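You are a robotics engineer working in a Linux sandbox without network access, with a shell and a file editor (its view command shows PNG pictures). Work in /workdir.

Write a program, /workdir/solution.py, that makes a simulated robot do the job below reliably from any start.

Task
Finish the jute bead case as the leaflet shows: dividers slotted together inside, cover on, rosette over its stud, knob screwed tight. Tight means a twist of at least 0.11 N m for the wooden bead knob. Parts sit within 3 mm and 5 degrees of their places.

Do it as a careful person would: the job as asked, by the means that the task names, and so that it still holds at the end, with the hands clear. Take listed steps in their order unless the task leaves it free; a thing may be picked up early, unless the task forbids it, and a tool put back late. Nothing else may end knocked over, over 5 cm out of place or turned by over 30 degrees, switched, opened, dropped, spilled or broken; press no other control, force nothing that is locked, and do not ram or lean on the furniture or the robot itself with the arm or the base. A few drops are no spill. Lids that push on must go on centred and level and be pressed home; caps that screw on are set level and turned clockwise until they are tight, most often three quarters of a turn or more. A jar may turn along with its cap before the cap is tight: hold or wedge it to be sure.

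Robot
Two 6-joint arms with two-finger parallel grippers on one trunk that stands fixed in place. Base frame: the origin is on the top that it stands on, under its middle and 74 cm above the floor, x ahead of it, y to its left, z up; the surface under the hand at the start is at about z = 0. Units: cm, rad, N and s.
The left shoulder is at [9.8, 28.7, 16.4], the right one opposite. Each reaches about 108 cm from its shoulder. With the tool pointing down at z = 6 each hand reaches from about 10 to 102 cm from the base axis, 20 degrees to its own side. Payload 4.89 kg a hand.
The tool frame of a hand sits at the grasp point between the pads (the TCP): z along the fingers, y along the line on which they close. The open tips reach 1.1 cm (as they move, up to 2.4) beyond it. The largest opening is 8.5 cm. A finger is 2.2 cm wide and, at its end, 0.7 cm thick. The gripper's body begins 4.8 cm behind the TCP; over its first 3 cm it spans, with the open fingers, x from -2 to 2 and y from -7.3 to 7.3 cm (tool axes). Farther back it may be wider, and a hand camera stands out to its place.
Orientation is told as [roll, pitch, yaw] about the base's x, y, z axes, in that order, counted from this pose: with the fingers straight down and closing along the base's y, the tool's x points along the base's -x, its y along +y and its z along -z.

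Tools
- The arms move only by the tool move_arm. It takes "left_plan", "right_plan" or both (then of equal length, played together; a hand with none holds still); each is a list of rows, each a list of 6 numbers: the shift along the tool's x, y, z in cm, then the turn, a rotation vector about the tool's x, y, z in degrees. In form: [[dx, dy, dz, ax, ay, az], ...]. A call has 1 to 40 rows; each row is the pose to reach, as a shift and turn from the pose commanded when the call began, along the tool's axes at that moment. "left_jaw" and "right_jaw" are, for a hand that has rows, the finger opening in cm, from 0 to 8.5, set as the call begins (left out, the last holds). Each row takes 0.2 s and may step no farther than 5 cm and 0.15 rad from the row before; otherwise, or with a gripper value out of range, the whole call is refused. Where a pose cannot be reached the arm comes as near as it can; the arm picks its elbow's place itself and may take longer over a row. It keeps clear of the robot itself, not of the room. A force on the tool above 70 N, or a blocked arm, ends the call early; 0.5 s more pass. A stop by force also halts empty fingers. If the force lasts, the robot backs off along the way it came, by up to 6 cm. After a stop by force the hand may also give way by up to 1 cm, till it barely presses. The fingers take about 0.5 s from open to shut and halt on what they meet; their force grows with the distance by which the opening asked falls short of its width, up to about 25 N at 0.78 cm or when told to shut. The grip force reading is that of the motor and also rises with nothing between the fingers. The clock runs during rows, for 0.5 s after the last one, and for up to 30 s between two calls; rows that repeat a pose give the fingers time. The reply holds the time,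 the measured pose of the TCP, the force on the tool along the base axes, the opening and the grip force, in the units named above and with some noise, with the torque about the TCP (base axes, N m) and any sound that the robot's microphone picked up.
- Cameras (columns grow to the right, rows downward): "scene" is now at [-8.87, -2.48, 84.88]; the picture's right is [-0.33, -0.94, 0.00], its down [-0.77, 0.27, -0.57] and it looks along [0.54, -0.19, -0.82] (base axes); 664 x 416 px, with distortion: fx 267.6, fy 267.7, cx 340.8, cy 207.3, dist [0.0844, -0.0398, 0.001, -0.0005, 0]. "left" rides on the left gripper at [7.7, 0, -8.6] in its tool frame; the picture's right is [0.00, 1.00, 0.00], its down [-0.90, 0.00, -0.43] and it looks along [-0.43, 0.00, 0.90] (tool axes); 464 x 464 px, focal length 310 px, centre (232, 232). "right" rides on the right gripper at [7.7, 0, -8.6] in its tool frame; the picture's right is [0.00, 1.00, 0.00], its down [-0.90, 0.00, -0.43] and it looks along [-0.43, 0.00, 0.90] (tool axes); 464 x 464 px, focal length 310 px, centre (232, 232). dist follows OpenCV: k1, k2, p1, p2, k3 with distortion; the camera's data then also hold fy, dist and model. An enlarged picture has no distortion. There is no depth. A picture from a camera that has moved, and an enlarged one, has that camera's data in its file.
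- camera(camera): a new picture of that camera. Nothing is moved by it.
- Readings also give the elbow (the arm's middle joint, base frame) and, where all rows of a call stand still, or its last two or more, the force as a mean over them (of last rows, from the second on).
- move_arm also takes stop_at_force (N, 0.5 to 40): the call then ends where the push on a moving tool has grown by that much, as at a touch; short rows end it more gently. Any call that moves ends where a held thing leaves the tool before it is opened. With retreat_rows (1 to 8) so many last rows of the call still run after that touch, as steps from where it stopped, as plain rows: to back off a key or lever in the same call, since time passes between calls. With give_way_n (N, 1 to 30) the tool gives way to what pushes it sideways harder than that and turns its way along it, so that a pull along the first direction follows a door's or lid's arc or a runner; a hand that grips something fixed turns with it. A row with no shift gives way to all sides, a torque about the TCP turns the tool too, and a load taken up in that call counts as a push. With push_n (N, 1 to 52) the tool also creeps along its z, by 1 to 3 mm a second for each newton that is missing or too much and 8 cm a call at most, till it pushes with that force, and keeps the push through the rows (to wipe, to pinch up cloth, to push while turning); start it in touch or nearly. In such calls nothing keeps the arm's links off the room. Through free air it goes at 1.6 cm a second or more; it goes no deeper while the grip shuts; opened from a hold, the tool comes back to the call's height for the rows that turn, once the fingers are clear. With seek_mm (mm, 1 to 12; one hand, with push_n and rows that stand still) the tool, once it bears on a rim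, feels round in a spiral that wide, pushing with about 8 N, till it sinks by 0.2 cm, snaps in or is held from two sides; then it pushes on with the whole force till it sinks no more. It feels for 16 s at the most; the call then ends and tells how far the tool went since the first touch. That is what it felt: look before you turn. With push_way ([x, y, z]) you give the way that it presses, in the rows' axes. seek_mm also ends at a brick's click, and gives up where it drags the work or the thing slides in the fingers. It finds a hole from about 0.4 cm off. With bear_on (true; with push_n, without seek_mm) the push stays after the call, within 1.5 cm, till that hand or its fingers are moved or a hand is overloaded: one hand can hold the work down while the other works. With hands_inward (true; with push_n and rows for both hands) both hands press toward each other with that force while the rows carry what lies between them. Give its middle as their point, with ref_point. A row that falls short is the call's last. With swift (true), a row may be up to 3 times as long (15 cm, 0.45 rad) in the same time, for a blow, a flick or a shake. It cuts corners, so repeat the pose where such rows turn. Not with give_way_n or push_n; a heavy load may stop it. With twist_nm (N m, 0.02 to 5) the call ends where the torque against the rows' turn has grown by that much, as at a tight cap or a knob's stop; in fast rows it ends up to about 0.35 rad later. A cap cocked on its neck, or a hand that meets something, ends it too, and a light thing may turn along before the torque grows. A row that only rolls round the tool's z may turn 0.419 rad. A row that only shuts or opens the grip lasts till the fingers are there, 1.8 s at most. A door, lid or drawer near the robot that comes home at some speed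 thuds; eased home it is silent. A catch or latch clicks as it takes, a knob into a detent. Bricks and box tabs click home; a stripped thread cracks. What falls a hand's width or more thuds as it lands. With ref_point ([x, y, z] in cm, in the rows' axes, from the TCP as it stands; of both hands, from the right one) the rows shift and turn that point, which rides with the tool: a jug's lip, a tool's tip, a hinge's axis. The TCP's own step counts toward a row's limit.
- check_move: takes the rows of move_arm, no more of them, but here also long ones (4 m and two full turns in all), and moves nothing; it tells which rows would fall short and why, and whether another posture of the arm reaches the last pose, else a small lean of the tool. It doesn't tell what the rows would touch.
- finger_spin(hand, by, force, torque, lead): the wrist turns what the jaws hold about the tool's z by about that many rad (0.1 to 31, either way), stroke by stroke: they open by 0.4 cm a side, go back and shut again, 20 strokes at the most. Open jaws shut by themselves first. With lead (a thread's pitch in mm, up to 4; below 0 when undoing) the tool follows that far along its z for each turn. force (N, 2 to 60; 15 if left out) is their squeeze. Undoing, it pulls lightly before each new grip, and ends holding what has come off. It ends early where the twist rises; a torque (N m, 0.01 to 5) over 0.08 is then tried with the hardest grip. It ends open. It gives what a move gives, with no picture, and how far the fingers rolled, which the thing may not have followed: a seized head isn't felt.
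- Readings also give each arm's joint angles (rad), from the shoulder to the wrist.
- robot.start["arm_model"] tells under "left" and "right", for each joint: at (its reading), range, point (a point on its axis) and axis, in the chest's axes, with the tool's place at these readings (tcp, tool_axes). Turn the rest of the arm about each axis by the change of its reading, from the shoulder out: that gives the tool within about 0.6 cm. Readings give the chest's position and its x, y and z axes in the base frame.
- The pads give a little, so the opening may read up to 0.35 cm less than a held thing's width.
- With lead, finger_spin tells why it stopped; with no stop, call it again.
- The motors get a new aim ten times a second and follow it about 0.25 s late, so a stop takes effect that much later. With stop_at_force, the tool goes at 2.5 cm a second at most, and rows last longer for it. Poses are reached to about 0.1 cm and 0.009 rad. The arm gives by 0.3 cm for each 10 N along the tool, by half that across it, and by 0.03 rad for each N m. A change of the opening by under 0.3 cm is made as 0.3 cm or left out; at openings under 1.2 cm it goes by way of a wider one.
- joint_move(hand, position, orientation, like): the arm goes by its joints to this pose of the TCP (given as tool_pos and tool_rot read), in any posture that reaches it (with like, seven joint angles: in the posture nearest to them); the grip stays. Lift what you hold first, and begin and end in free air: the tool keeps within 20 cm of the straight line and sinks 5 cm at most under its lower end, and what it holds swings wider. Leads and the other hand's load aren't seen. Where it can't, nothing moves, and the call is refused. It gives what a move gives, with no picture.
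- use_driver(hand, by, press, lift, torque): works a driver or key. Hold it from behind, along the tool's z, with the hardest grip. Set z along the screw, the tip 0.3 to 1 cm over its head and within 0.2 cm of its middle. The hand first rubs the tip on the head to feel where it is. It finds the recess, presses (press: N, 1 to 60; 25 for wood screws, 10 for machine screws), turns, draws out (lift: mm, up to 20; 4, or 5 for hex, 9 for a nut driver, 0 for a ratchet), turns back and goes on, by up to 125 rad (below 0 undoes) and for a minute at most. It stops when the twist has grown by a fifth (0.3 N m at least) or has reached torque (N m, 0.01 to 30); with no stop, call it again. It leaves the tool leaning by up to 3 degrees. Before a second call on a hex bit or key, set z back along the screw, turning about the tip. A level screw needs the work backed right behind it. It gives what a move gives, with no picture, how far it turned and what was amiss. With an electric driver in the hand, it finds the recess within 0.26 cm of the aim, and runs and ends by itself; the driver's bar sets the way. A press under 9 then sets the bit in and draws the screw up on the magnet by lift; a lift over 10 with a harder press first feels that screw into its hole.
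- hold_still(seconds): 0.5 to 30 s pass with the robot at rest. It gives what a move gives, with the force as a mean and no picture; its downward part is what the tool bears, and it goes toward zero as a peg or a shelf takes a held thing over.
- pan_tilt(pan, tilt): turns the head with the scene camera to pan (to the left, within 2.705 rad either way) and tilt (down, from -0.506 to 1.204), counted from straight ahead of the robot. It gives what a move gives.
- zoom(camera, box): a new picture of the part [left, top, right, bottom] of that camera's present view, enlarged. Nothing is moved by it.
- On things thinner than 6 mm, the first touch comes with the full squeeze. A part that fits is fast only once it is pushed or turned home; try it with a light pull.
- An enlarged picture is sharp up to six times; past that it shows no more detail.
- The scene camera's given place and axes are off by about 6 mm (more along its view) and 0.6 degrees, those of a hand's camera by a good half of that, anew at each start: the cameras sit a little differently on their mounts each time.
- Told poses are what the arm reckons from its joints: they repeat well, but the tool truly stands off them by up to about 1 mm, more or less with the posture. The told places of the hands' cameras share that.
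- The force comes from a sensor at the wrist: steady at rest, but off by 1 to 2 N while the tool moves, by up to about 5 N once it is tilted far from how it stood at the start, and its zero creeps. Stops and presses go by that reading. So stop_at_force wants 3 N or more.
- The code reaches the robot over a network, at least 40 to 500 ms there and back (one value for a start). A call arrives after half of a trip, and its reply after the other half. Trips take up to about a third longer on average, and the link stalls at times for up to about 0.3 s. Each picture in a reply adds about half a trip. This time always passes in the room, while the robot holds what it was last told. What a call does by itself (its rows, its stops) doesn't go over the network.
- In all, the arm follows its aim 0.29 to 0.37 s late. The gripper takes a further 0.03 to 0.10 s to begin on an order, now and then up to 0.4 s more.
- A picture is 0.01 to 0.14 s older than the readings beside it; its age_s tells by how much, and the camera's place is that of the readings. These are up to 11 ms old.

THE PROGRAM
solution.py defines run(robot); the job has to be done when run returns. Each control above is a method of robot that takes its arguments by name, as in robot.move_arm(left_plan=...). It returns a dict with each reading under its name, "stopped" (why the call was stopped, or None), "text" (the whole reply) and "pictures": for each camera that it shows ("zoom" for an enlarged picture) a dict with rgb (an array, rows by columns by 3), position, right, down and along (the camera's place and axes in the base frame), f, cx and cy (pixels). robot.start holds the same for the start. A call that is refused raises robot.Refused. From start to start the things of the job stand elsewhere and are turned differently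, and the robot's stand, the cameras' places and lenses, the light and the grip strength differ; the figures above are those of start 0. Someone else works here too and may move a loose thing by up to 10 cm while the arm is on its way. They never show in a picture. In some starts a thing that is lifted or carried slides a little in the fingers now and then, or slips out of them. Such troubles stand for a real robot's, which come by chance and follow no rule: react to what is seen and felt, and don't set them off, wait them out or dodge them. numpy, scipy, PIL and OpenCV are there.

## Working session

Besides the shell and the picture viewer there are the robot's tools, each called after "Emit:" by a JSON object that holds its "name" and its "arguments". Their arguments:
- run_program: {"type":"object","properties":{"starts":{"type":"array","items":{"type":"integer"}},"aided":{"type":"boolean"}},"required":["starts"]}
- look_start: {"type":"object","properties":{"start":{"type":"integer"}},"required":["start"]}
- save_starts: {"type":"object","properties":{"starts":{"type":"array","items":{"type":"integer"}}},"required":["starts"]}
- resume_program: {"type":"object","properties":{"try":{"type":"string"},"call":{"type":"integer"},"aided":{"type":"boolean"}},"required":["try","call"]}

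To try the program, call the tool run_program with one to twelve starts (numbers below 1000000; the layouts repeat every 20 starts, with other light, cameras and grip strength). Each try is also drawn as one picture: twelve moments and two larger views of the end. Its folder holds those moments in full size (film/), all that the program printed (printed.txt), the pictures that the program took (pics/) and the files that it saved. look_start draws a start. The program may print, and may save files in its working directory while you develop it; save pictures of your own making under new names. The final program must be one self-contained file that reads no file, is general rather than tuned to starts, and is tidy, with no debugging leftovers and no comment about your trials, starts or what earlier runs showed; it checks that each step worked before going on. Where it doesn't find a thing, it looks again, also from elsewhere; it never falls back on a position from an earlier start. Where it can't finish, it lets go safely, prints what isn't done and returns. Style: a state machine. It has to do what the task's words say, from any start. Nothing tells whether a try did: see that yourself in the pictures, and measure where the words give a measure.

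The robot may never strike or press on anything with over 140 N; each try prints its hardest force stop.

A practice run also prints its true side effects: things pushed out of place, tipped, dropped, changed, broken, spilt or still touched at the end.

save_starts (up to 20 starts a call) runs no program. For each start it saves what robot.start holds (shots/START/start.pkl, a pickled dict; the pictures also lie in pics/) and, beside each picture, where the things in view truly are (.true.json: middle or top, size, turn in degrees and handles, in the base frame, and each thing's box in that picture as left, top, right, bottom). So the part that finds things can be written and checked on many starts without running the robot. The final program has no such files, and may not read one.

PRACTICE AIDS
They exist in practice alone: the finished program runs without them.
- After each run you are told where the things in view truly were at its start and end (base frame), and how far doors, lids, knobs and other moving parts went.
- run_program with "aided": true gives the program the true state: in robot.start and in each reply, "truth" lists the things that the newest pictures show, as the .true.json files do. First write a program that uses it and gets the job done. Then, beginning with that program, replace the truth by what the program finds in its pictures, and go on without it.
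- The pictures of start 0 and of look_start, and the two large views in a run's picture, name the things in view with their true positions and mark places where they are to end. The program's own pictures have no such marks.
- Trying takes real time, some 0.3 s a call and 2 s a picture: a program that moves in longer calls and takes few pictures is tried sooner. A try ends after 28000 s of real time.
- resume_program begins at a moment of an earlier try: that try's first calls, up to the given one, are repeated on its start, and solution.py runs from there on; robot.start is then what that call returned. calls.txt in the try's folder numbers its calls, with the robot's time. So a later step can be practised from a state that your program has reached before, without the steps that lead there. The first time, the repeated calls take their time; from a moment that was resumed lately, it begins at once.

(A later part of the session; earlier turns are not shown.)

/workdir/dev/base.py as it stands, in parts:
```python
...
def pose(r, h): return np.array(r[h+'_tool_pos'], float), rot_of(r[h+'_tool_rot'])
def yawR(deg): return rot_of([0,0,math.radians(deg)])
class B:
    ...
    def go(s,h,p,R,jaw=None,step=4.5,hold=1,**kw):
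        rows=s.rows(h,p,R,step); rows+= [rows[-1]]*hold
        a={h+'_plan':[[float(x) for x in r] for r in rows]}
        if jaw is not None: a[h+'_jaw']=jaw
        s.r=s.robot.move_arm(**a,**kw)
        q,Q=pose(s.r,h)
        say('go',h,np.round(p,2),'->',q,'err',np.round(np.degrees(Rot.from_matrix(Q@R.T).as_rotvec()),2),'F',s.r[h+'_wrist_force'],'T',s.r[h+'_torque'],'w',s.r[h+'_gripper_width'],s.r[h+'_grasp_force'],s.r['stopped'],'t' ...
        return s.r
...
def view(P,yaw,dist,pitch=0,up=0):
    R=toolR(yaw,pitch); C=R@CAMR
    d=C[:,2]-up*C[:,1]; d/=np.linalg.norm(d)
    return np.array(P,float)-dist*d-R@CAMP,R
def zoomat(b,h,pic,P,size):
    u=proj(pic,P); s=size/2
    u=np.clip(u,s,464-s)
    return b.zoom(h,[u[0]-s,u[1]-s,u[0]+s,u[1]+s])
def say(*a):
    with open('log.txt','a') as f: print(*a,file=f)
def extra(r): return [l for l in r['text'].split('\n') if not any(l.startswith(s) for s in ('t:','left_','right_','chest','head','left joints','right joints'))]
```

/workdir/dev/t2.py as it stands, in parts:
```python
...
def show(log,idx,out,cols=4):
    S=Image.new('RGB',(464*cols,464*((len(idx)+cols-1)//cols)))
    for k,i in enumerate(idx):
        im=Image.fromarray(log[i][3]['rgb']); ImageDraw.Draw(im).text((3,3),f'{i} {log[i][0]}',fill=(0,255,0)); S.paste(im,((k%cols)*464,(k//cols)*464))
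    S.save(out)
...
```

```bash
cd /workdir && cat dev/g1.py && cat dev/t2.py && cat dev/sheet.py && ls shots/0 shots/0/pics && cat shots/0/pics/*scene*.true.json | head -c 5000
```

```text
from geo import *
log=pickle.load(open('runs/004_start1/geo1.pkl','rb'))
res={}
for hand,idx in (('left',[8,9,12,13,15]),('right',[21,22,24,25])):
    # first per view
    per=[]
    for i in idx:
        pic=log[i][3]
        S=np.vstack([rect(16.4,11.4,0),rect(15,10,0)])
        best=None
        # coarse shift search
        M0=T([32.5,.5,6.1],[0,0,np.pi/2]); C=told(pic)
        g=cv2.GaussianBlur(pic['rgb'].astype(np.float32).mean(2),(0,0),1.2); gm=np.hypot(cv2.Sobel(g,-1,1,0),cv2.Sobel(g,-1,0,1))
        for dx in np.arange(-1,1.01,.1):
            for dy in np.arange(-1,1.01,.1):
                for dz in np.arange(-1,1.01,.25):
                    uv=np.clip(proj(pic,C,ap(M0,S[:,:3])+[dx,dy,dz]).round().astype(int),0,463); sc=np.sqrt(gm[uv[:,1],uv[:,0]]).sum()
                    if best is None or sc>best[0]: best=(sc,dx,dy,dz)
        x=fit(lambda x:[(pic,C,T(x[:3])@M0@T(rv=x[3:]),S)],list(best[1:])+[0,0,0],[4,3,2],verbose=False)
        print(hand,i,x[:3],np.degrees(x[3:])); per.append((C,T(x[:3])@M0@T(rv=x[3:])))
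    def r0(x): return np.concatenate([(C@T6(x)@np.linalg.inv(C)@M)[:3,3]-[32.5,.5,6.1] for C,M in per]+[x[3:]*10])
    m=least_squares(r0,np.zeros(6)).x
    def build(x):
        S=np.vstack([rect(x[12],x[13],0),rect(x[14],x[15],0)])
        return [(log[i][3],told(log[i][3])@T6(x[:6]),T(x[6:9])@M0@T(rv=x[9:12]),S) for i in idx]
    x=fit(build,list(m)+[0]*6+[16.4,11.4,15,10],[4,3,2,2])
    print(hand,'mount',x[:3],np.degrees(x[3:6]),'case',x[6:9],np.degrees(x[9:12]),x[12:])
    def build(x):
        S=np.vstack([rect(16.4,11.4,0),rect(15,10,0)])
        return [(log[i][3],told(log[i][3])@T6(x[:6]),T(x[6:9])@M0@T(rv=x[9:12]),S) for i in idx]
    x=fit(build,x[:12],[3,2,2])
    print(hand,'mount',x[:3],np.degrees(x[3:6]),'case',x[6:9],np.degrees(x[9:12]),x[12:])
    res[hand]=x
pickle.dump(res,open('dev/mount1.pkl','wb'))
import sys,pickle; sys.path.insert(0,'dev')
from PIL import Image, ImageDraw
def show(log,idx,out,cols=4):
    S=Image.new('RGB',(464*cols,464*((len(idx)+cols-1)//cols)))
    for k,i in enumerate(idx):
        im=Image.fromarray(log[i][3]['rgb']); ImageDraw.Draw(im).text((3,3),f'{i} {log[i][0]}',fill=(0,255,0)); S.paste(im,((k%cols)*464,(k//cols)*464))
    S.save(out)
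if __name__=='__main__':
    log=pickle.load(open(sys.argv[1],'rb'))
    print([(i,l[0]) for i,l in enumerate(log)])
    show(log,[int(x) for x in sys.argv[3:]],sys.argv[2])
import sys
from PIL import Image, ImageDraw
def sheet(files,out,cols=3,size=None):
    ims=[Image.open(f).convert('RGB') for f in files]
    if size: ims=[im.resize((size,int(im.height*size/im.width)),Image.LANCZOS) for im in ims]
    w=max(i.width for i in ims); h=max(i.height for i in ims)
    rows=(len(ims)+cols-1)//cols
    S=Image.new('RGB',(w*min(cols,len(ims)),h*rows))
    for k,(im,f) in enumerate(zip(ims,files)):
        ImageDraw.Draw(im).text((3,3),f.split('/')[-1],fill=(0,255,0))
        S.paste(im,((k%cols)*w,(k//cols)*h))
    S.save(out)
if __name__=='__main__':
    sheet(sys.argv[4:],sys.argv[1],int(sys.argv[2]),int(sys.argv[3]) or None)
shots/0:
pics
start.pkl

shots/0/pics:
000_left.json
000_left.png
000_left.true.json
000_right.json
000_right.png
000_right.true.json
000_scene.json
000_scene.png
000_scene.true.json
{"time_s": 0.0, "things": [{"name": "long card divider", "centre": [32.5, 14.0, 2.8], "size": [14.8, 0.3, 3.8], "yaw": 0.0, "tilt": 0, "foot_top_z": [0.9, 4.7], "box": [241, 245, 252, 291]}, {"name": "long card divider", "centre": [32.5, 19.5, 2.8], "size": [14.8, 0.3, 3.8], "yaw": 0.0, "tilt": 0, "foot_top_z": [0.9, 4.7], "box": [223, 250, 234, 298]}, {"name": "short card divider", "centre": [32.5, 25.0, 2.8], "size": [9.8, 0.3, 3.8], "yaw": 0.0, "tilt": 0, "foot_top_z": [0.9, 4.7], "box": [205, 263, 215, 296]}, {"name": "short card divider", "centre": [32.5, 30.5, 2.8], "size": [9.8, 0.3, 3.8], "yaw": 0.0, "tilt": 0, "foot_top_z": [0.9, 4.7], "box": [186, 269, 195, 303]}, {"name": "short card divider", "centre": [32.5, 36.0, 2.8], "size": [9.8, 0.3, 3.8], "yaw": 0.0, "tilt":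 0, "foot_top_z": [0.9, 4.7], "box": [166, 275, 175, 310]}, {"name": "bead case cover", "centre": [37.9, -20.2, 3.2], "size": [16.4, 11.4, 4.6], "yaw": -102.0, "tilt": 0, "foot_top_z": [0.9, 5.5], "box": [318, 209, 367, 241]}, {"name": "pierced rosette", "centre": [22.3, -39.0, 1.2], "size": [4.8, 4.8, 0.9], "yaw": 59.0, "tilt": 19, "foot_top_z": [-0.3, 2.7], "box": [402, 240, 409, 253]}, {"name": "wooden bead knob", "centre": [44.6, -36.6, 1.4], "size": [2.4, 2.3, 2.0], "yaw": -9.0, "tilt": 27, "foot_top_z": [-0.1, 2.9], "box": [372, 196, 379, 202]}, {"name": "bead case leaflet", "centre": [59.7, 2.4, 13.3], "size": [42.0, 19.3, 26.5], "yaw": -90.0, "tilt": 0, "foot_top_z": [0.0, 26.5], "box": [175, 122, 327, 234]}, {"name": "jute bead case", "centre": [32.5, 0.5, 3.5], "size": [16.4, 11.4, 5.2], "yaw": -90.0, "tilt": 0, "foot_top_z": [0.9, 6.1], "box": [258, 228, 317, 279]}, {"name": "project board", "centre": [32.5, 0.5, 1.4], "size": [78.0, 22.0, 2.7], "yaw": -90.0, "tilt": 0, "foot_top_z": [0.0, 2.7], "box": [160, 201, 405, 330]}]}
```

View /workdir/start0/pics/000_scene.png

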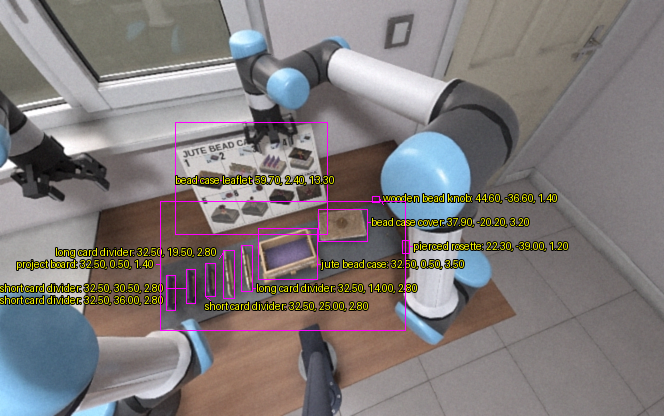

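```bash
cd /workdir && python3 - <<'E'
import json,glob,pickle,numpy as np
for s in range(20):
    t=json.load(open(f'shots/{s}/pics/000_scene.true.json'))['things']
    allt={}
    for c in ('scene','left','right'):
        for x in json.load(open(f'shots/{s}/pics/000_{c}.true.json'))['things']: allt.setdefault(x['name'],x)
    st=pickle.load(open(f'shots/{s}/start.pkl','rb'))
    def f(n):
        x=allt.get(n)
        return '-' if x is None else f"{x['centre']} y{x['yaw']:.0f} t{x['tilt']}"
    print(s,'case',allt['jute bead case']['centre'][:2],'cov',f('bead case cover'),'ros',f('pierced rosette'),'knob',f('wooden bead knob'),'leaf',allt['bead case leaflet']['centre'][:2],allt['bead case leaflet']['yaw'],'L',st['left_tool_pos'],'R',st['right_tool_pos'],st['head pan, tilt'])
print(st.keys()); print(st['text']); print(st['arm_model'])
E
cat dev/ex7.py; cat dev/ex6.py
```

```text
0 case [32.5, 0.5] cov [37.9, -20.2, 3.2] y-102 t0 ros [22.3, -39.0, 1.2] y59 t19 knob [44.6, -36.6, 1.4] y-9 t27 leaf [59.7, 2.4] -90.0 L [49.38, 40.57, 33.34] R [55.9, -4.92, 28.42] [-0.335, 0.96]
1 case [32.5, 0.5] cov [32.5, -21.0, 3.2] y-90 t0 ros [21.3, -26.3, 1.3] y-94 t22 knob [21.7, -12.9, 1.9] y97 t0 leaf [58.9, 0.6] -98.0 L [50.24, 46.41, 34.44] R [56.09, 0.32, 30.97] [0.07, 1.127]
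2 case [32.5, -4.5] cov [32.5, -26.0, 3.2] y-90 t0 ros [21.3, -38.6, 1.3] y-51 t22 knob [19.1, -29.5, 1.1] y86 t90 leaf [59.3, -6.5] -100.0 L [60.98, 31.56, 26.97] R [62.4, -20.66, 31.9] [-0.009, 1.136]
3 case [32.5, 0.5] cov [34.3, -19.8, 3.2] y76 t0 ros [12.5, -25.4, 0.5] y142 t0 knob [44.7, -32.8, 1.4] y-113 t29 leaf [58.4, 0.7] -98.0 L [52.79, 50.25, 33.54] R [38.81, -1.47, 36.18] [0.154, 1.138]
4 case [27.5, 5.5] cov [31.4, -15.3, 3.2] y2 t0 ros [17.1, -29.6, 1.4] y-71 t0 knob [35.8, -29.2, 1.9] y99 t0 leaf [51.4, 6.7] -90.0 L [44.08, 60.98, 31.22] R [38.61, 4.33, 31.05] [0.099, 1.03]
5 case [32.5, 0.5] cov [32.5, -21.0, 3.2] y-90 t0 ros [21.6, -36.2, 1.4] y-119 t0 knob [42.5, -22.4, 1.9] y145 t0 leaf [59.0, -10.1] -88.0 L [56.62, 48.61, 31.46] R [55.48, -8.21, 34.33] [0.044, 1.122]
6 case [32.5, -9.5] cov [36.8, -28.8, 3.2] y-45 t0 ros [22.6, -36.5, 1.4] y-91 t0 knob [42.9, -46.8, 1.9] y-156 t0 leaf [59.8, -5.0] -89.0 L [51.07, 23.25, 31.69] R [61.43, -27.93, 29.65] [-0.401, 0.965]
7 case [32.5, -4.5] cov [38.1, -23.9, 3.2] y-81 t0 ros [21.8, -36.6, 1.4] y131 t0 knob [40.2, -46.0, 1.1] y-177 t90 leaf [59.9, 6.0] -94.0 L [64.99, 32.32, 32.11] R [46.6, -9.04, 35.86] [-0.084, 1.096]
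8 case [32.5, 0.5] cov [36.5, -20.4, 3.2] y-63 t0 ros [20.7, -38.2, 1.1] y170 t17 knob [19.2, -19.7, 1.1] y82 t90 leaf [59.8, -4.4] -90.0 L [46.61, 31.22, 33.88] R [54.56, -12.98, 29.07] [-0.168, 1.086]
9 case [32.5, 0.5] cov [36.7, -19.7, 3.2] y-109 t0 ros [22.6, -31.3, 1.4] y119 t0 knob [36.7, -32.1, 1.9] y66 t0 leaf [59.3, -8.1] -90.0 L [45.72, 32.53, 34.79] R [55.44, -8.52, 30.38] [0.134, 1.07]
def run(robot):
    b=B(robot); log=[]
    def tr(name):
        t=b.r.get('truth') or []
        c=[x for x in t if name in x['name']]
        say('   truth',[(x['name'][:9],x['centre'],x['yaw'],x['tilt']) for x in c]); return c[0] if c else None
    def pic(h,tag,zs=()):
        r=robot.camera(camera=h); b.r['truth']=r.get('truth'); p=r['pictures'][h]; log.append((tag,h,dict(b.r),p))
        for Q,s in zs: log.append((tag+'z',h,dict(b.r),zoomat(b,h,p,Q,s)))
    b.r=robot.hold_still(seconds=0.5)
    h='right'
    R=toolR(0,25); tip=np.array([21.3,-26.3,1.35]); p=tip-R[:,2]*2.2
    b.go(h,[30,-22,16],R,jaw=6.5); b.go(h,p+[1,0,6],R); pic(h,'ros')
    b.go(h,p,R,step=2); b.go(h,p,R,jaw=0,hold=3); pic(h,'ros',[(tip,150)]); tr('ros')
    b.go(h,p+[1,0,3],R,step=2); R2=toolR(0,47-0); b.go(h,[32.5,-21,6],R2); pic(h,'ros'); x=tr('ros')
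    b.go(h,[32.5,-21,1.5],R2,step=.5,stop_at_force=4); tr('ros')
    p,R=pose(b.r,h); b.go(h,p,R,jaw=6.5,hold=2); b.go(h,p+[0,0,6],R); pic(h,'ros'); x=tr('ros')
    c=x['centre']; b.go(h,[c[0],c[1],8],yawR(0)); b.go(h,[c[0],c[1],3.25],yawR(0),step=2); b.go(h,[c[0],c[1],3.25],yawR(0),jaw=0,hold=3)
    b.go(h,[c[0],c[1],14],yawR(0)); pic(h,'ros',[([c[0],c[1],12],160)]); tr('ros')
    b.go(h,[32.5,.5,13],yawR(0)); pic(h,'ros',[([32.5,.5,10.8],160)]); tr('ros')
    # underside
    b.go(h,[32.5,.5,24],toolR(90,-50)); p,R=view([32.5,2,22.5],-90,17,-65,0.1); b.go('left',p+[0,5,0],R); b.go('left',p,R); pic('left','under',[([32.5,2,22.5],130)]); b.go('left',p+[0,8,0],R)
    b.go(h,[32.5,.5,13],yawR(0))
    b.go(h,[32.5,.5,9.8],yawR(0),step=.3,stop_at_force=4); pic(h,'ros'); tr('ros'); say(extra(b.r))
    p,R=pose(b.r,h); b.go(h,p,R,jaw=6.5,hold=2); b.go(h,[32.5,.5,16],R); pic(h,'ros',[([32.5,.5,9],120)]); tr('ros')
    b.go(h,[21.7,-12.9,16],yawR(0),jaw=4); b.go(h,[21.7,-12.9,3.7],yawR(0),step=2); b.go(h,[21.7,-12.9,3.7],yawR(0),jaw=0,hold=3); pic(h,'knob',[([21.7,-12.9,2],110)])
    b.go(h,[21.7,-12.9,16],yawR(0)); tr('knob')
    b.go(h,[32.5,.5,24],toolR(90,-50)); p,R=view([32.5,2,22.5],-90,17,-65,0.1); b.go('left',p,R); pic('left','under',[([32.5,2,22.5],80)]); b.go('left',p+[0,18,0],R)
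    b.go(h,[32.5,.5,13.6],yawR(0)); pic(h,'knob',[([32.5,.5,11],110)]); tr('knob')
    b.go(h,[32.5,.5,10.5],yawR(0),step=.2,stop_at_force=4); pic(h,'knob',[([32.5,.5,10],110)]); tr('knob'); say(extra(b.r))
    for i in range(3):
        b.r=robot.finger_spin(hand=h,by=25,force=15,torque=0.16,lead=1.0); say(b.r['t'],b.r['right_tool_pos'],b.r['right_tool_rot'],b.r['right_gripper_width'],b.r['stopped'],extra(b.r)); pic(h,'knob'); tr('knob')
        if b.r['stopped'] or 'twist' in b.r['text']: break
    pickle.dump(log,open('log.pkl','wb'))
def run(robot):
    b=B(robot)
    last={}
    def truth(tag,fresh=False):
        if fresh: b.r['truth']=robot.camera(camera='scene')['truth']
        return b.r['truth']
    def short(t): return [(x['name'].split()[0]+x['name'].split()[-1][:3],x['centre'],x['yaw'],x['tilt']) for x in t]
    import io,contextlib
    def go(h,p,R,**kw):
        with contextlib.redirect_stdout(io.StringIO()): b.go(h,p,R,**kw)
        extra=[l for l in b.r['text'].split('\n') if not any(l.startswith(s) for s in ('t:','left_','right_','chest','head','left joints','right joints')) and 'as much as was asked' not in l]
        if extra: print('  EXTRA',b.r['t'],h,np.round(p,1),extra,b.r[h+'_tool_pos'],b.r[h+'_gripper_width'],b.r[h+'_grasp_force'])
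    def near(name,p):
        c=[x for x in b.r['truth'] if name in x['name']]
        return min(c,key=lambda x:np.linalg.norm(np.array(x['centre'])-p)) if c else None
    def inhand(h,name,tag):
        p,R=pose(b.r,h); x=near(name,p)
        if x: print('   ',tag,name,np.round(R.T@(np.array(x['centre'])-p),1),x['yaw'],x['tilt'],x['foot_top_z'],b.r[h+'_gripper_width'])
    t0=truth('',False); print(short(t0))
    go('right',[40,-25,32],yawR(0)); go('left',[36,25,32],yawR(0))
    t=truth('',True)
    case=near('jute',0)['centre']; cx,cy=case[:2]
    jobs=[((cx,cy+13.5),(cx+1.7,cy),90),((cx,cy+19),(cx-1.7,cy),90),((cx,cy+24.5),(cx,cy-3.8),0),((cx,cy+30),(cx,cy),0),((cx,cy+35.5),(cx,cy+3.8),0)]
    h='left'
    for k,(s,d,yaw) in enumerate(jobs):
        go(h,[*s,9],yawR(0),jaw=2.0)
        go(h,[*s,5.5],yawR(0),step=2)
        go(h,[*s,5.5],yawR(0),jaw=0,hold=3)
        go(h,[*s,11.5],yawR(0),step=2)
        inhand(h,'card','lift%d'%k)
        go(h,[*d,11.5],yawR(yaw))
        go(h,[*d,11.0],yawR(yaw))
        truth('',True); inhand(h,'card','above')
        if b.r['left_gripper_width']<0.15: print('LOST',short(b.r['truth'])); b.cam(h); go(h,[*d,12],yawR(yaw),jaw=2); continue
        go(h,[*d,5.6],yawR(yaw),step=0.6,stop_at_force=6)
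        p,R=pose(b.r,h); inhand(h,'card','in %.2f'%p[2])
        go(h,p,R,jaw=1.6,hold=2)
        go(h,[*d,12],yawR(yaw))
    go('left',[35,30,20],yawR(0),jaw=8.5)
    h='right'
    truth('',True); c=near('cover',0); cyaw=(c['yaw']+90+90)%180-90; s=c['centre'][:2]
    go(h,[*s,10],yawR(cyaw),jaw=6)
    truth('',True); c2=near('cover',0)
    if c2['centre']!=c['centre']: print('MOVED',c,c2); c=c2; cyaw=(c['yaw']+90+90)%180-90; s=c['centre'][:2]; go(h,[*s,10],yawR(cyaw),jaw=6)
    go(h,[*s,4.85],yawR(cyaw),step=2)
    go(h,[*s,4.85],yawR(cyaw),jaw=0,hold=3)
    go(h,[*s,11.5],yawR(cyaw),step=2); inhand(h,'cover','lift')
    go(h,[cx,cy,11.5],yawR(0)); go(h,[cx,cy,10.5],yawR(0)); truth('',True); inhand(h,'cover','above')
    go(h,[cx,cy,8.4],yawR(0),step=0.3,stop_at_force=10)
    p,R=pose(b.r,h); inhand(h,'cover','in %.2f'%p[2]); go(h,p,R,jaw=6,hold=2)
    go(h,[cx,cy,20],yawR(0))
    print(short(truth('',True)))Traceback (most recent call last):
  File "<stdin>", line 11, in <module>
KeyError: 'jute bead case'
```

```bash
cd /workdir && python3 - <<'E'
import json,glob,pickle,numpy as np
for s in range(10,20):
    allt={}
    for c in ('scene','left','right'):
        for x in json.load(open(f'shots/{s}/pics/000_{c}.true.json'))['things']: allt.setdefault(x['name'],x)
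    st=pickle.load(open(f'shots/{s}/start.pkl','rb'))
    def f(n):
        x=allt.get(n)
        return '-' if x is None else f"{x['centre']} y{x['yaw']:.0f} t{x['tilt']}"
    print(s,'case',f('jute bead case'),'cov',f('bead case cover'),'ros',f('pierced rosette'),'knob',f('wooden bead knob'),'leaf',f('bead case leaflet'),'L',st['left_tool_pos'],'R',st['right_tool_pos'],st['head pan, tilt'])
print(st.keys()); print(st['arm_model']); print({k:v for k,v in st['pictures']['scene'].items() if k!='rgb'})
E
python3 dev/t2.py runs/005_start1/log.pkl pics/a.png 0 1 2 3 4 5 6 7 8 9 10 11
```

```text
10 case - cov [32.5, -31.0, 3.2] y-90 t0 ros - knob [38.5, -43.3, 1.9] y-77 t0 leaf [58.6, -15.1, 13.3] y-95 t0 L [53.37, 17.39, 36.8] R [60.79, -27.1, 33.21] [-0.103, 1.1]
11 case [32.5, 0.5, 3.5] y-90 t0 cov [30.7, -19.1, 3.2] y71 t0 ros [14.9, -27.3, 0.5] y-15 t0 knob [42.4, -30.8, 1.9] y-40 t0 leaf [58.9, 10.2, 13.3] y-90 t0 L [49.45, 35.87, 32.22] R [55.5, -8.43, 33.53] [0.141, 1.176]
12 case [32.5, 0.5, 3.5] y-90 t0 cov [32.5, -21.0, 3.2] y-90 t0 ros [21.9, -35.3, 1.4] y-76 t0 knob [44.6, -26.2, 1.4] y128 t29 leaf [60.2, 6.1, 13.3] y-83 t0 L [51.32, 38.22, 29.54] R [56.0, -3.63, 26.91] [0.082, 1.044]
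13 case [32.5, -4.5, 3.5] y-90 t0 cov [32.5, -26.0, 3.2] y-90 t0 ros [22.9, -39.5, 1.4] y-134 t0 knob [21.9, -29.4, 1.9] y147 t0 leaf [58.3, 8.7, 13.3] y-83 t0 L [51.26, 22.81, 29.01] R [60.53, -21.4, 30.15] [-0.147, 1.045]
14 case [27.5, -4.5, 3.5] y-90 t0 cov [27.5, -26.0, 3.2] y-90 t0 ros [15.3, -34.4, 1.1] y-4 t15 knob [30.7, -46.0, 1.1] y174 t90 leaf [54.0, -5.1, 13.3] y-97 t0 L [55.2, 30.06, 33.42] R [53.52, -16.83, 29.43] [-0.286, 1.14]
15 case [27.5, 5.5, 3.5] y-90 t0 cov [30.6, -16.2, 3.2] y-111 t0 ros [24.0, -35.9, 0.5] y114 t0 knob [18.4, -6.8, 1.9] y-105 t0 leaf [53.2, 15.6, 13.3] y-83 t0 L [54.4, 54.68, 30.41] R [47.43, -2.52, 28.43] [0.079, 1.148]
16 case - cov [34.1, -25.7, 3.2] y-178 t0 ros - knob [38.1, -42.1, 1.9] y92 t0 leaf [58.8, -15.7, 13.3] y-90 t0 L [61.4, 26.39, 26.38] R [58.78, -35.77, 29.59] [-0.459, 1.044]
17 case [32.5, 0.5, 3.5] y-90 t0 cov [32.5, -21.0, 3.2] y-90 t0 ros [21.1, -39.2, 1.1] y84 t17 knob [42.9, -23.7, 1.9] y149 t0 leaf [58.7, -4.5, 13.3] y-84 t0 L [65.16, 43.15, 31.83] R [55.56, -7.58, 34.41] [-0.145, 1.025]
18 case [32.5, 0.5, 3.5] y-90 t0 cov [33.8, -18.4, 3.2] y-151 t0 ros [23.0, -35.0, 1.4] y-175 t0 knob [39.1, -34.1, 1.9] y46 t0 leaf [59.3, 4.0, 13.3] y-86 t0 L [43.62, 40.7, 28.06] R [55.49, -8.57, 36.76] [0.066, 1.115]
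19 case [32.5, 0.5, 3.5] y-90 t0 cov [36.0, -20.2, 3.2] y-105 t0 ros [9.8, -27.1, 0.5] y133 t0 knob [44.6, -32.6, 1.4] y165 t28 leaf [56.4, 1.3, 13.3] y-86 t0 L [48.17, 36.33, 34.49] R [55.81, -5.62, 29.4] [-0.143, 1.058]
dict_keys(['stopped', 'text', 't', 'left_tool_pos', 'left_tool_rot', 'left_wrist_force', 'left_torque', 'left_gripper_width', 'left_grasp_force', 'left_joint angles', 'left_elbow', 'right_tool_pos', 'right_tool_rot', 'right_wrist_force', 'right_torque', 'right_gripper_width', 'right_grasp_force', 'right_joint angles', 'right_elbow', 'chest position', 'chest axes', 'head pan, tilt', 'pictures', 'arm_model'])
{'left': {'at': [-0.1864, -0.20839, 0.0, 1.76156, 1.55282, 1.57149, -0.1864], 'range': [[-2.96706, 2.96706], [-1.65806, 1.95477], [0.0, 0.0], [0.03491, 2.86234], [-1.15192, 4.76475], [-2.96706, 2.96706], [-3.05433, 3.05433]], 'point': [[6.0, 42.0, 0.0], [8.56, 28.44, 0.0], [8.56, 28.44, 0.0], [-2.51, 39.68, 41.58], [36.0, 46.94, 42.28], [38.36, 34.46, 42.28], [48.18, 36.32, 32.27]], 'axis': [[0.0, 0.0, -1.0], [-0.1853, 0.9827, 0.0], [0.0, 0.0, 0.0], [-0.1853, 0.9827, 0.0], [0.1853, -0.9827, 0.0], [0.9827, 0.1853, -0.0003], [0.0005, -0.0006, 1.0]], 'slides': [False, False, False, False, False, False, False], 'tcp': [48.17, 36.33, 18.07], 'tool_axes': [[-1.0, 0.0, 0.0005], [0.0, 1.0, 0.0006], [-0.0005, 0.0006, -1.0]]}, 'right': {'at': [0.41207, 0.26634, 0.0, 1.40185, 1.66871, 1.57097, 0.4119], 'range': [[-2.96706, 2.96706], [-1.65806, 1.95477], [0.0, 0.0], [0.03491, 2.86234], [-1.15192, 4.76475], [-2.96706, 2.96706], [-3.05433, 3.05433]], 'point': [[6.0, -42.0, 0.0], [0.47, -29.35, 0.0], [0.47, -29.35, 0.0], [15.97, -36.88, 41.01], [51.72, -21.25, 37.19], [46.63, -9.62, 37.19], [55.8, -5.61, 27.2]], 'axis': [[0.0, 0.0, 1.0], [-0.4005, 0.9163, 0.0], [0.0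, 0.0, 0.0], [-0.4005, 0.9163, 0.0], [0.4005, -0.9163, 0.0], [-0.9163, -0.4005, -0.0005], [0.0005, 0.0, -1.0]], 'slides': [False, False, False, False, False, False, False], 'tcp': [55.81, -5.61, 12.99], 'tool_axes': [[-1.0, -0.0002, -0.0005], [-0.0002, 1.0, 0.0], [0.0005, 0.0, -1.0]]}}
{'position': array([-9.19, -0.99, 84.18]), 'right': array([-0.1431, -0.9897,  0.    ]), 'down': array([-0.8625,  0.1247, -0.4904]), 'along': array([ 0.4853, -0.0702, -0.8715]), 'f': 266.5, 'cx': 340.8, 'cy': 207.3, 'fy': 266.7, 'dist': array([ 0.0844, -0.0398,  0.001 , -0.0005,  0.    ]), 'model': 'radial', 'age_s': 0.042}
[(0, 'held'), (1, 'above'), (2, 'in'), (3, 'done'), (4, 'held'), (5, 'above'), (6, 'in'), (7, 'done'), (8, 'held'), (9, 'above'), (10, 'in'), (11, 'done'), (12, 'held'), (13, 'above'), (14, 'in'), (15, 'done'), (16, 'held'), (17, 'above'), (18, 'in'), (19, 'done'), (20, 'cover'), (21, 'cover'), (22, 'cover'), (23, 'under'), (24, 'underz'), (25, 'cover'), (26, 'cover')]
```

View /workdir/pics/a.png

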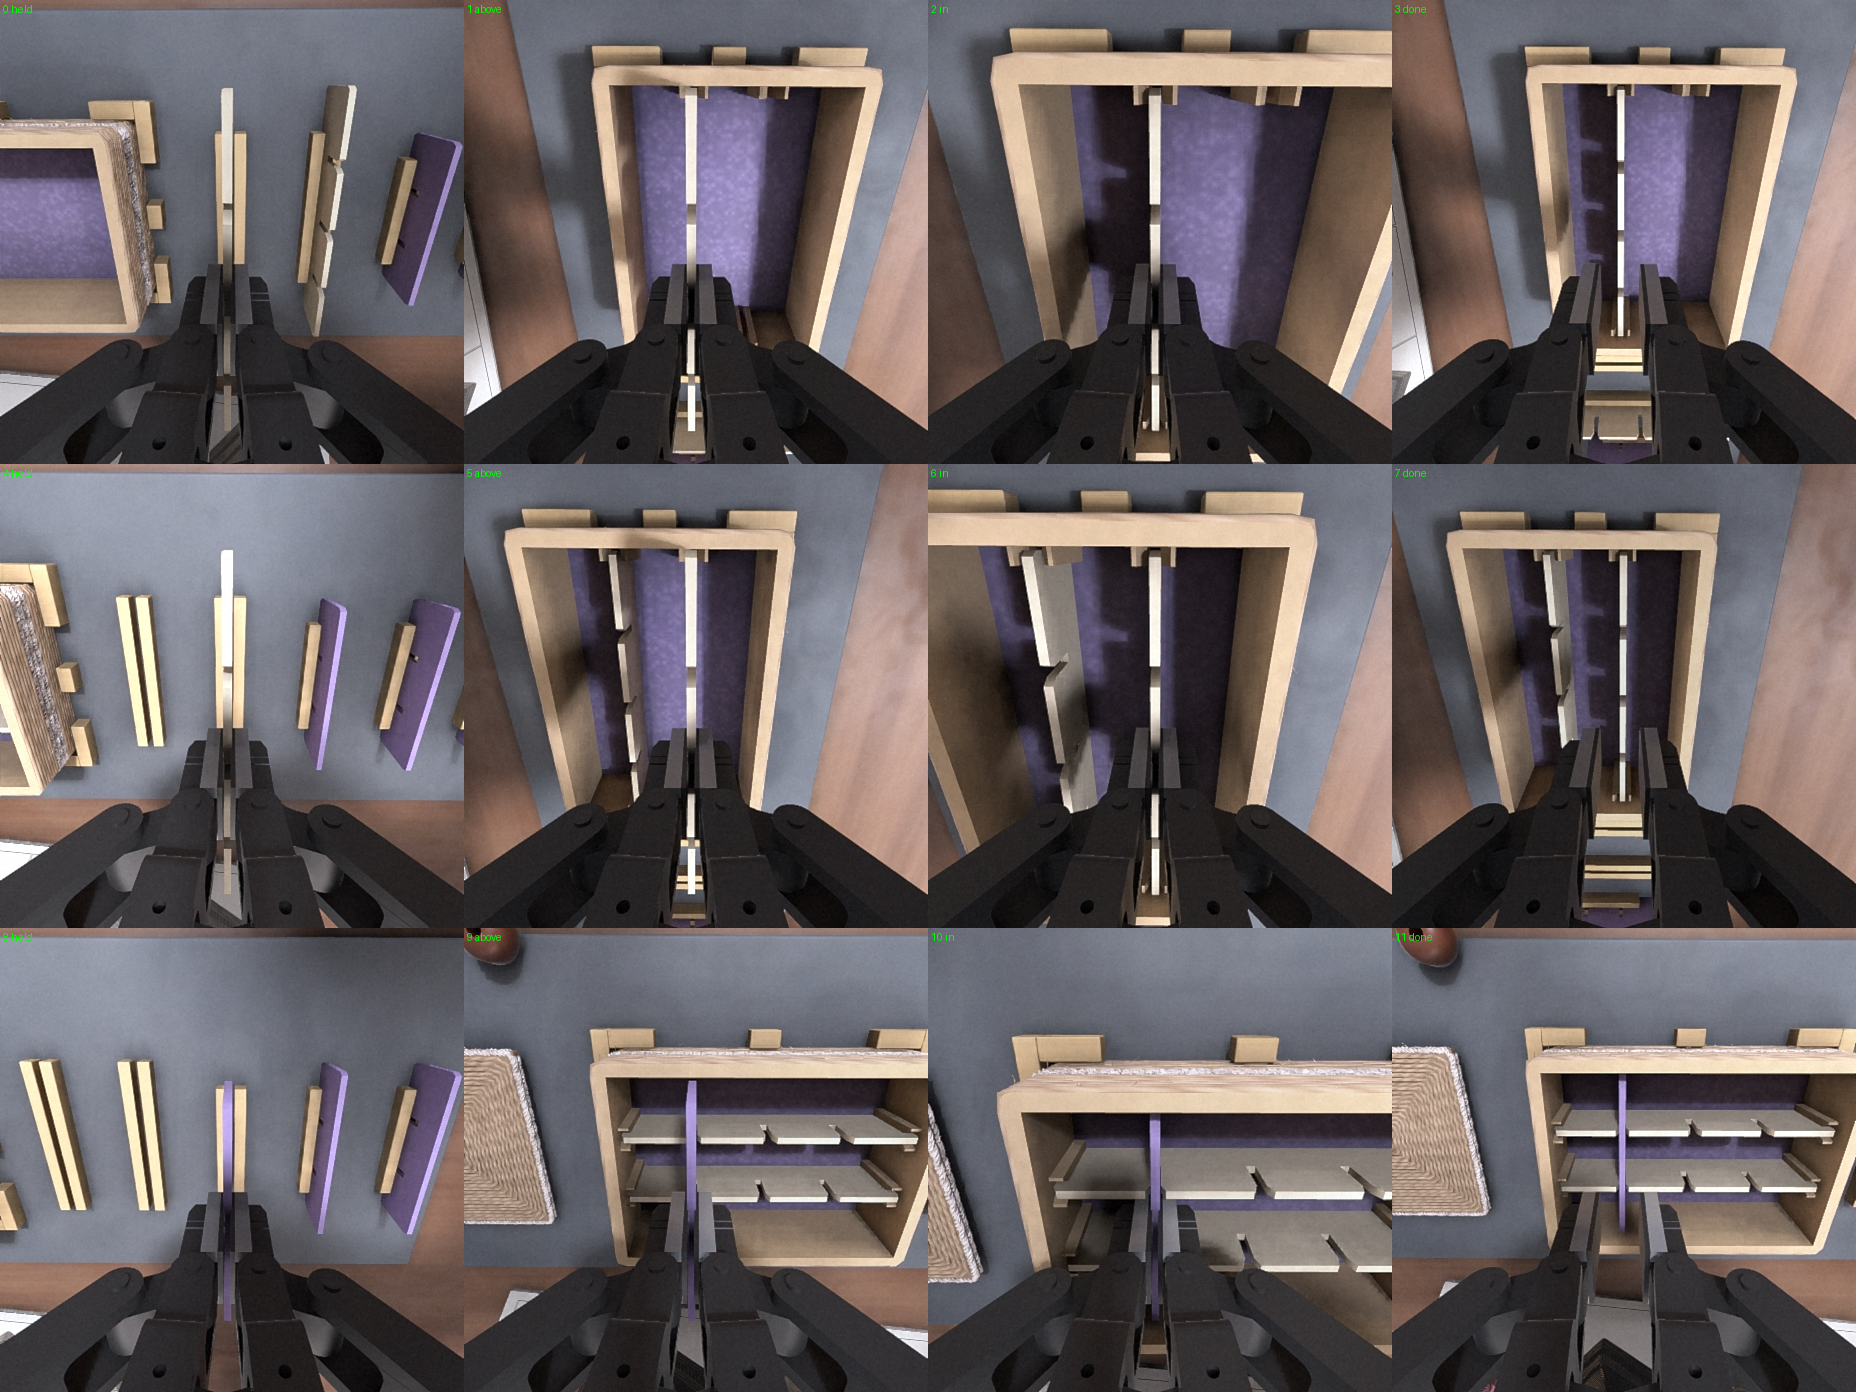

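```bash
cd /workdir && df -h . | tail -1; ls runs/009_start1 runs/009_start1/pics | head -30; cat runs/009_start1/pics/$(ls runs/009_start1/pics | grep zoom | grep json | head -1); head -5 runs/009_start1/calls.txt | cut -c1-200; python3 - <<'E'
import pickle,sys
sys.path.insert(0,'dev')
from t2 import show
a=pickle.load(open('runs/004_start1/geo1.pkl','rb')); print([(i,l[0]) for i,l in enumerate(a)])
b=pickle.load(open('runs/009_start1/log.pkl','rb')); print([(i,l[0]) for i,l in enumerate(b)])
c=pickle.load(open('runs/005_start1/log.pkl','rb'))
L=[a[27],a[30],a[33],a[38],b[6],b[10],b[13],b[15],b[17],b[21],c[22],c[23]]
show(L,range(12),'pics/a.png')
E
```

```text
/dev/vda        252G  1.7G   80G   2% /
runs/009_start1:
calls.txt
film
film.png
log.pkl
log.txt
pics
printed.txt
solution.py

runs/009_start1/pics:
112_right.json
112_right.png
116_right.json
116_right.png
120_right.json
120_right.png
121_zoom.json
121_zoom.png
124_right.json
124_right.png
129_right.json
129_right.png
135_right.json
135_right.png
136_zoom.json
136_zoom.png
138_right.json
138_right.png
139_zoom.json
{"position": [18.9, -26.31, 14.63], "right": [0.002, 1.0, -0.0037], "down": [1.0, -0.002, 0.0091], "along": [0.0091, -0.0037, -1.0], "f": 957.3, "cx": 225.8, "cy": 68.1, "age_s": 0.033}1 2.5 s move_arm
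2 5.3 s move_arm
3 6.9 s move_arm
4 8.1 s move_arm
5 9.3 s move_arm
[(0, 'div'), (1, 'div'), (2, 'divz'), (3, 'divz'), (4, 'divz'), (5, 'div'), (6, 'divz'), (7, 'divz'), (8, 'case'), (9, 'case'), (10, 'casez'), (11, 'casez'), (12, 'case'), (13, 'case'), (14, 'casez'), (15, 'case'), (16, 'casez'), (17, 'casez'), (18, 'div'), (19, 'divz'), (20, 'divz'), (21, 'case'), (22, 'case'), (23, 'casez'), (24, 'case'), (25, 'case'), (26, 'cover'), (27, 'coverz'), (28, 'cover'), (29, 'coverz'), (30, 'coverz'), (31, 'cover'), (32, 'coverz'), (33, 'cover'), (34, 'coverz'), (35, 'peg'), (36, 'pegz'), (37, 'knob'), (38, 'knobz'), (39, 'knob'), (40, 'knobz')]
[(0, 'ros'), (1, 'ros'), (2, 'rosz'), (3, 'ros'), (4, 'ros'), (5, 'ros'), (6, 'rosz'), (7, 'ros'), (8, 'rosz'), (9, 'under'), (10, 'underz'), (11, 'ros'), (12, 'ros'), (13, 'rosz'), (14, 'knob'), (15, 'knobz'), (16, 'under'), (17, 'underz'), (18, 'knob'), (19, 'knobz'), (20, 'knob'), (21, 'knobz'), (22, 'knob'), (23, 'knob'), (24, 'knob')]
```

View /workdir/pics/a.png

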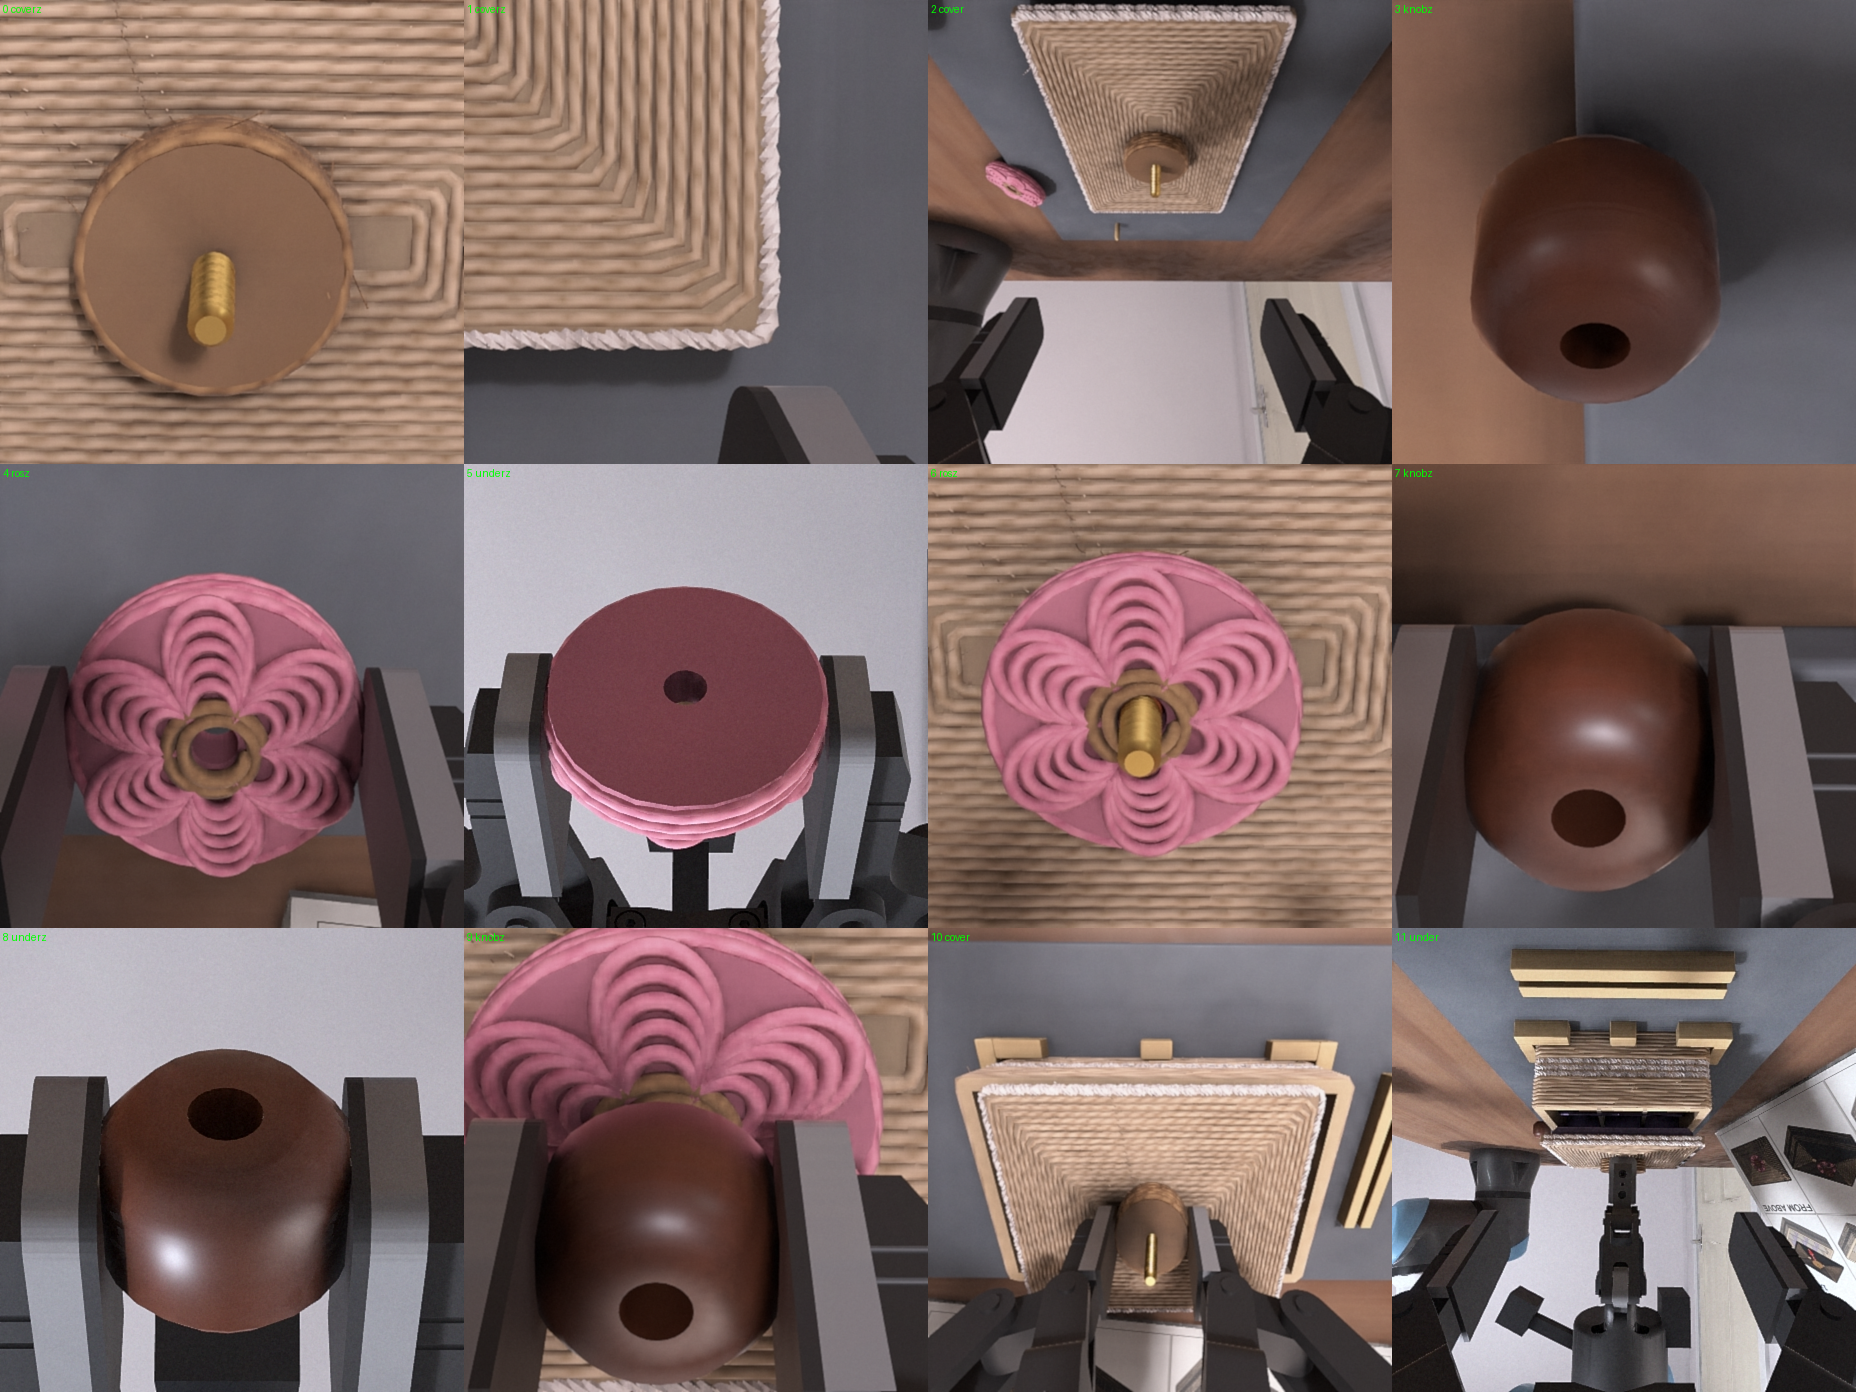

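```bash
cd /workdir && cat > dev/ex10.py <<'E'
def run(robot):
    b=B(robot); log=[]
    def tr(name):
        t=b.r.get('truth') or []
        c=[x for x in t if name in x['name']]
        say('   truth',[(x['name'][:9],x['centre'],x['yaw'],x['tilt'],x['size']) for x in c]); return c
    def pic(h,tag,zs=()):
        r=robot.camera(camera=h); b.r['truth']=r.get('truth'); p=r['pictures'][h]; log.append((tag,h,dict(b.r),p))
        for Q,s in zs: log.append((tag+'z',h,dict(b.r),zoomat(b,h,p,Q,s)))
    h='right'
    b.go(h,[38,-20,36],yawR(0)); b.go('left',[36,25,32],yawR(0))
    C=[32.5,-4.5,6.1]
    for yaw in (0,90,-90):
        b.go(h,*view(C,yaw,20,10,0.1)); pic(h,'case')
    K=[40.2,-46,1.15]
    b.go(h,[38,-40,20],yawR(0))
    for yaw,pitch in ((0,25),(0,0),(90,0),(-90,0),(-45,25),(-90,-25)):
        b.go(h,*view(K,yaw,16,pitch,0.1)); pic(h,'knob',[(K,78)])
    b.go(h,[38,-30,25],yawR(0))
    G=[34,14,27]
    b.go('left',[34,14,22],yawR(90)); b.go(h,*view(G,90,32,-64.5,0.1))
    for w in (8.5,4.4,2.0,0.3):
        b.go('left',[34,14,22],yawR(90),jaw=w,hold=3); pic(h,'grip',[([34,14,25],170)])
    b.go('left',[34,14,22],yawR(0),jaw=2); pic(h,'grip',[([34,14,25],170)])
    b.go(h,[38,-30,25],yawR(0))
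    h='left'
    for s,d in (((32.5,9),(19,12)),((32.5,20),(20,26))):
        b.go(h,[*s,12],yawR(0),jaw=2); b.go(h,[*s,5.5],yawR(0),step=2); b.go(h,[*s,5.5],yawR(0),jaw=0,hold=3); b.go(h,[*s,12],yawR(0))
        R=Rot.from_euler('y',25,degrees=True).as_matrix()@yawR(90)
        b.go(h,[*d,12],R); b.go(h,[*d,5.2],R,step=2); b.go(h,[*d,5.2],R,jaw=5,hold=3); b.go(h,[*d,16],R); b.go(h,[*d,16],yawR(90)); pic(h,'flat')
        c=min(tr('card'),key=lambda x:math.hypot(x['centre'][0]-d[0],x['centre'][1]-d[1]))
        p=c['centre']; R=yawR(c['yaw']%180)
        b.go(h,[p[0],p[1],8],R,jaw=5); b.go(h,[p[0],p[1],c['foot_top_z'][0]+2.35],R,step=1,stop_at_force=5); q,_=pose(b.r,h); b.go(h,q,R,jaw=0,hold=4); pic(h,'pinch'); say(extra(b.r))
        b.go(h,q+[0,0,8],R); pic(h,'pinch'); tr('card'); b.go(h,q+[0,0,.2],R); b.go(h,q+[0,0,.2],R,jaw=5,hold=2); b.go(h,q+[0,0,12],R); pic(h,'pinch'); tr('card')
    pickle.dump(log,open('log.pkl','wb'))
E
cat dev/base.py dev/ex10.py > solution.py
```

```text
(no output)
```

Emit:
{"name": "run_program", "arguments": {"starts": [7], "aided": true}}

```text
start 7: the program ran to its end; ended at 130 s after 86 calls; force stops 0; side effects: none; picture: runs/012_start7/film.png
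truly, at the start (base frame, cm): long card divider middle [32.5, 9.0, 2.8], turned 0.0 degrees; long card divider middle [32.5, 14.5, 2.8], turned 0.0 degrees; short card divider middle [32.5, 20.0, 2.8], turned 0.0 degrees; short card divider middle [32.5, 25.5, 2.8], turned 0.0 degrees; short card divider middle [32.5, 31.0, 2.8], turned 0.0 degrees; bead case cover middle [38.1, -23.9, 3.2], turned -81.0 degrees; pierced rosette middle [21.8, -36.6, 1.4], turned 131.0 degrees; wooden bead knob middle [40.2, -46.0, 1.1], turned -177.0 degrees; bead case leaflet middle [59.9, 6.0, 13.3], turned -94.0 degrees; jute bead case middle [32.5, -4.5, 3.5], turned -90.0 degrees; project board middle [32.5, -4.5, 1.4], turned -90.0 degrees
truly, at the end (base frame, cm): long card divider middle [19.1, 12.0, 0.2], turned 90.0 degrees; long card divider middle [32.5, 14.5, 2.8], turned 0.0 degrees; short card divider middle [20.0, 26.0, 0.6], turned 90.0 degrees; short card divider middle [32.5, 25.5, 2.8], turned 0.0 degrees; short card divider middle [32.5, 31.0, 2.8], turned 0.0 degrees; bead case cover middle [38.1, -23.9, 3.2], turned -80.0 degrees; pierced rosette middle [21.8, -36.6, 1.4], turned 131.0 degrees; wooden bead knob middle [40.2, -46.0, 1.1], turned -177.0 degrees; jute bead case middle [32.5, -4.5, 3.5], turned -90.0 degrees; project board middle [32.5, -4.5, 1.4], turned -90.0 degrees
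```

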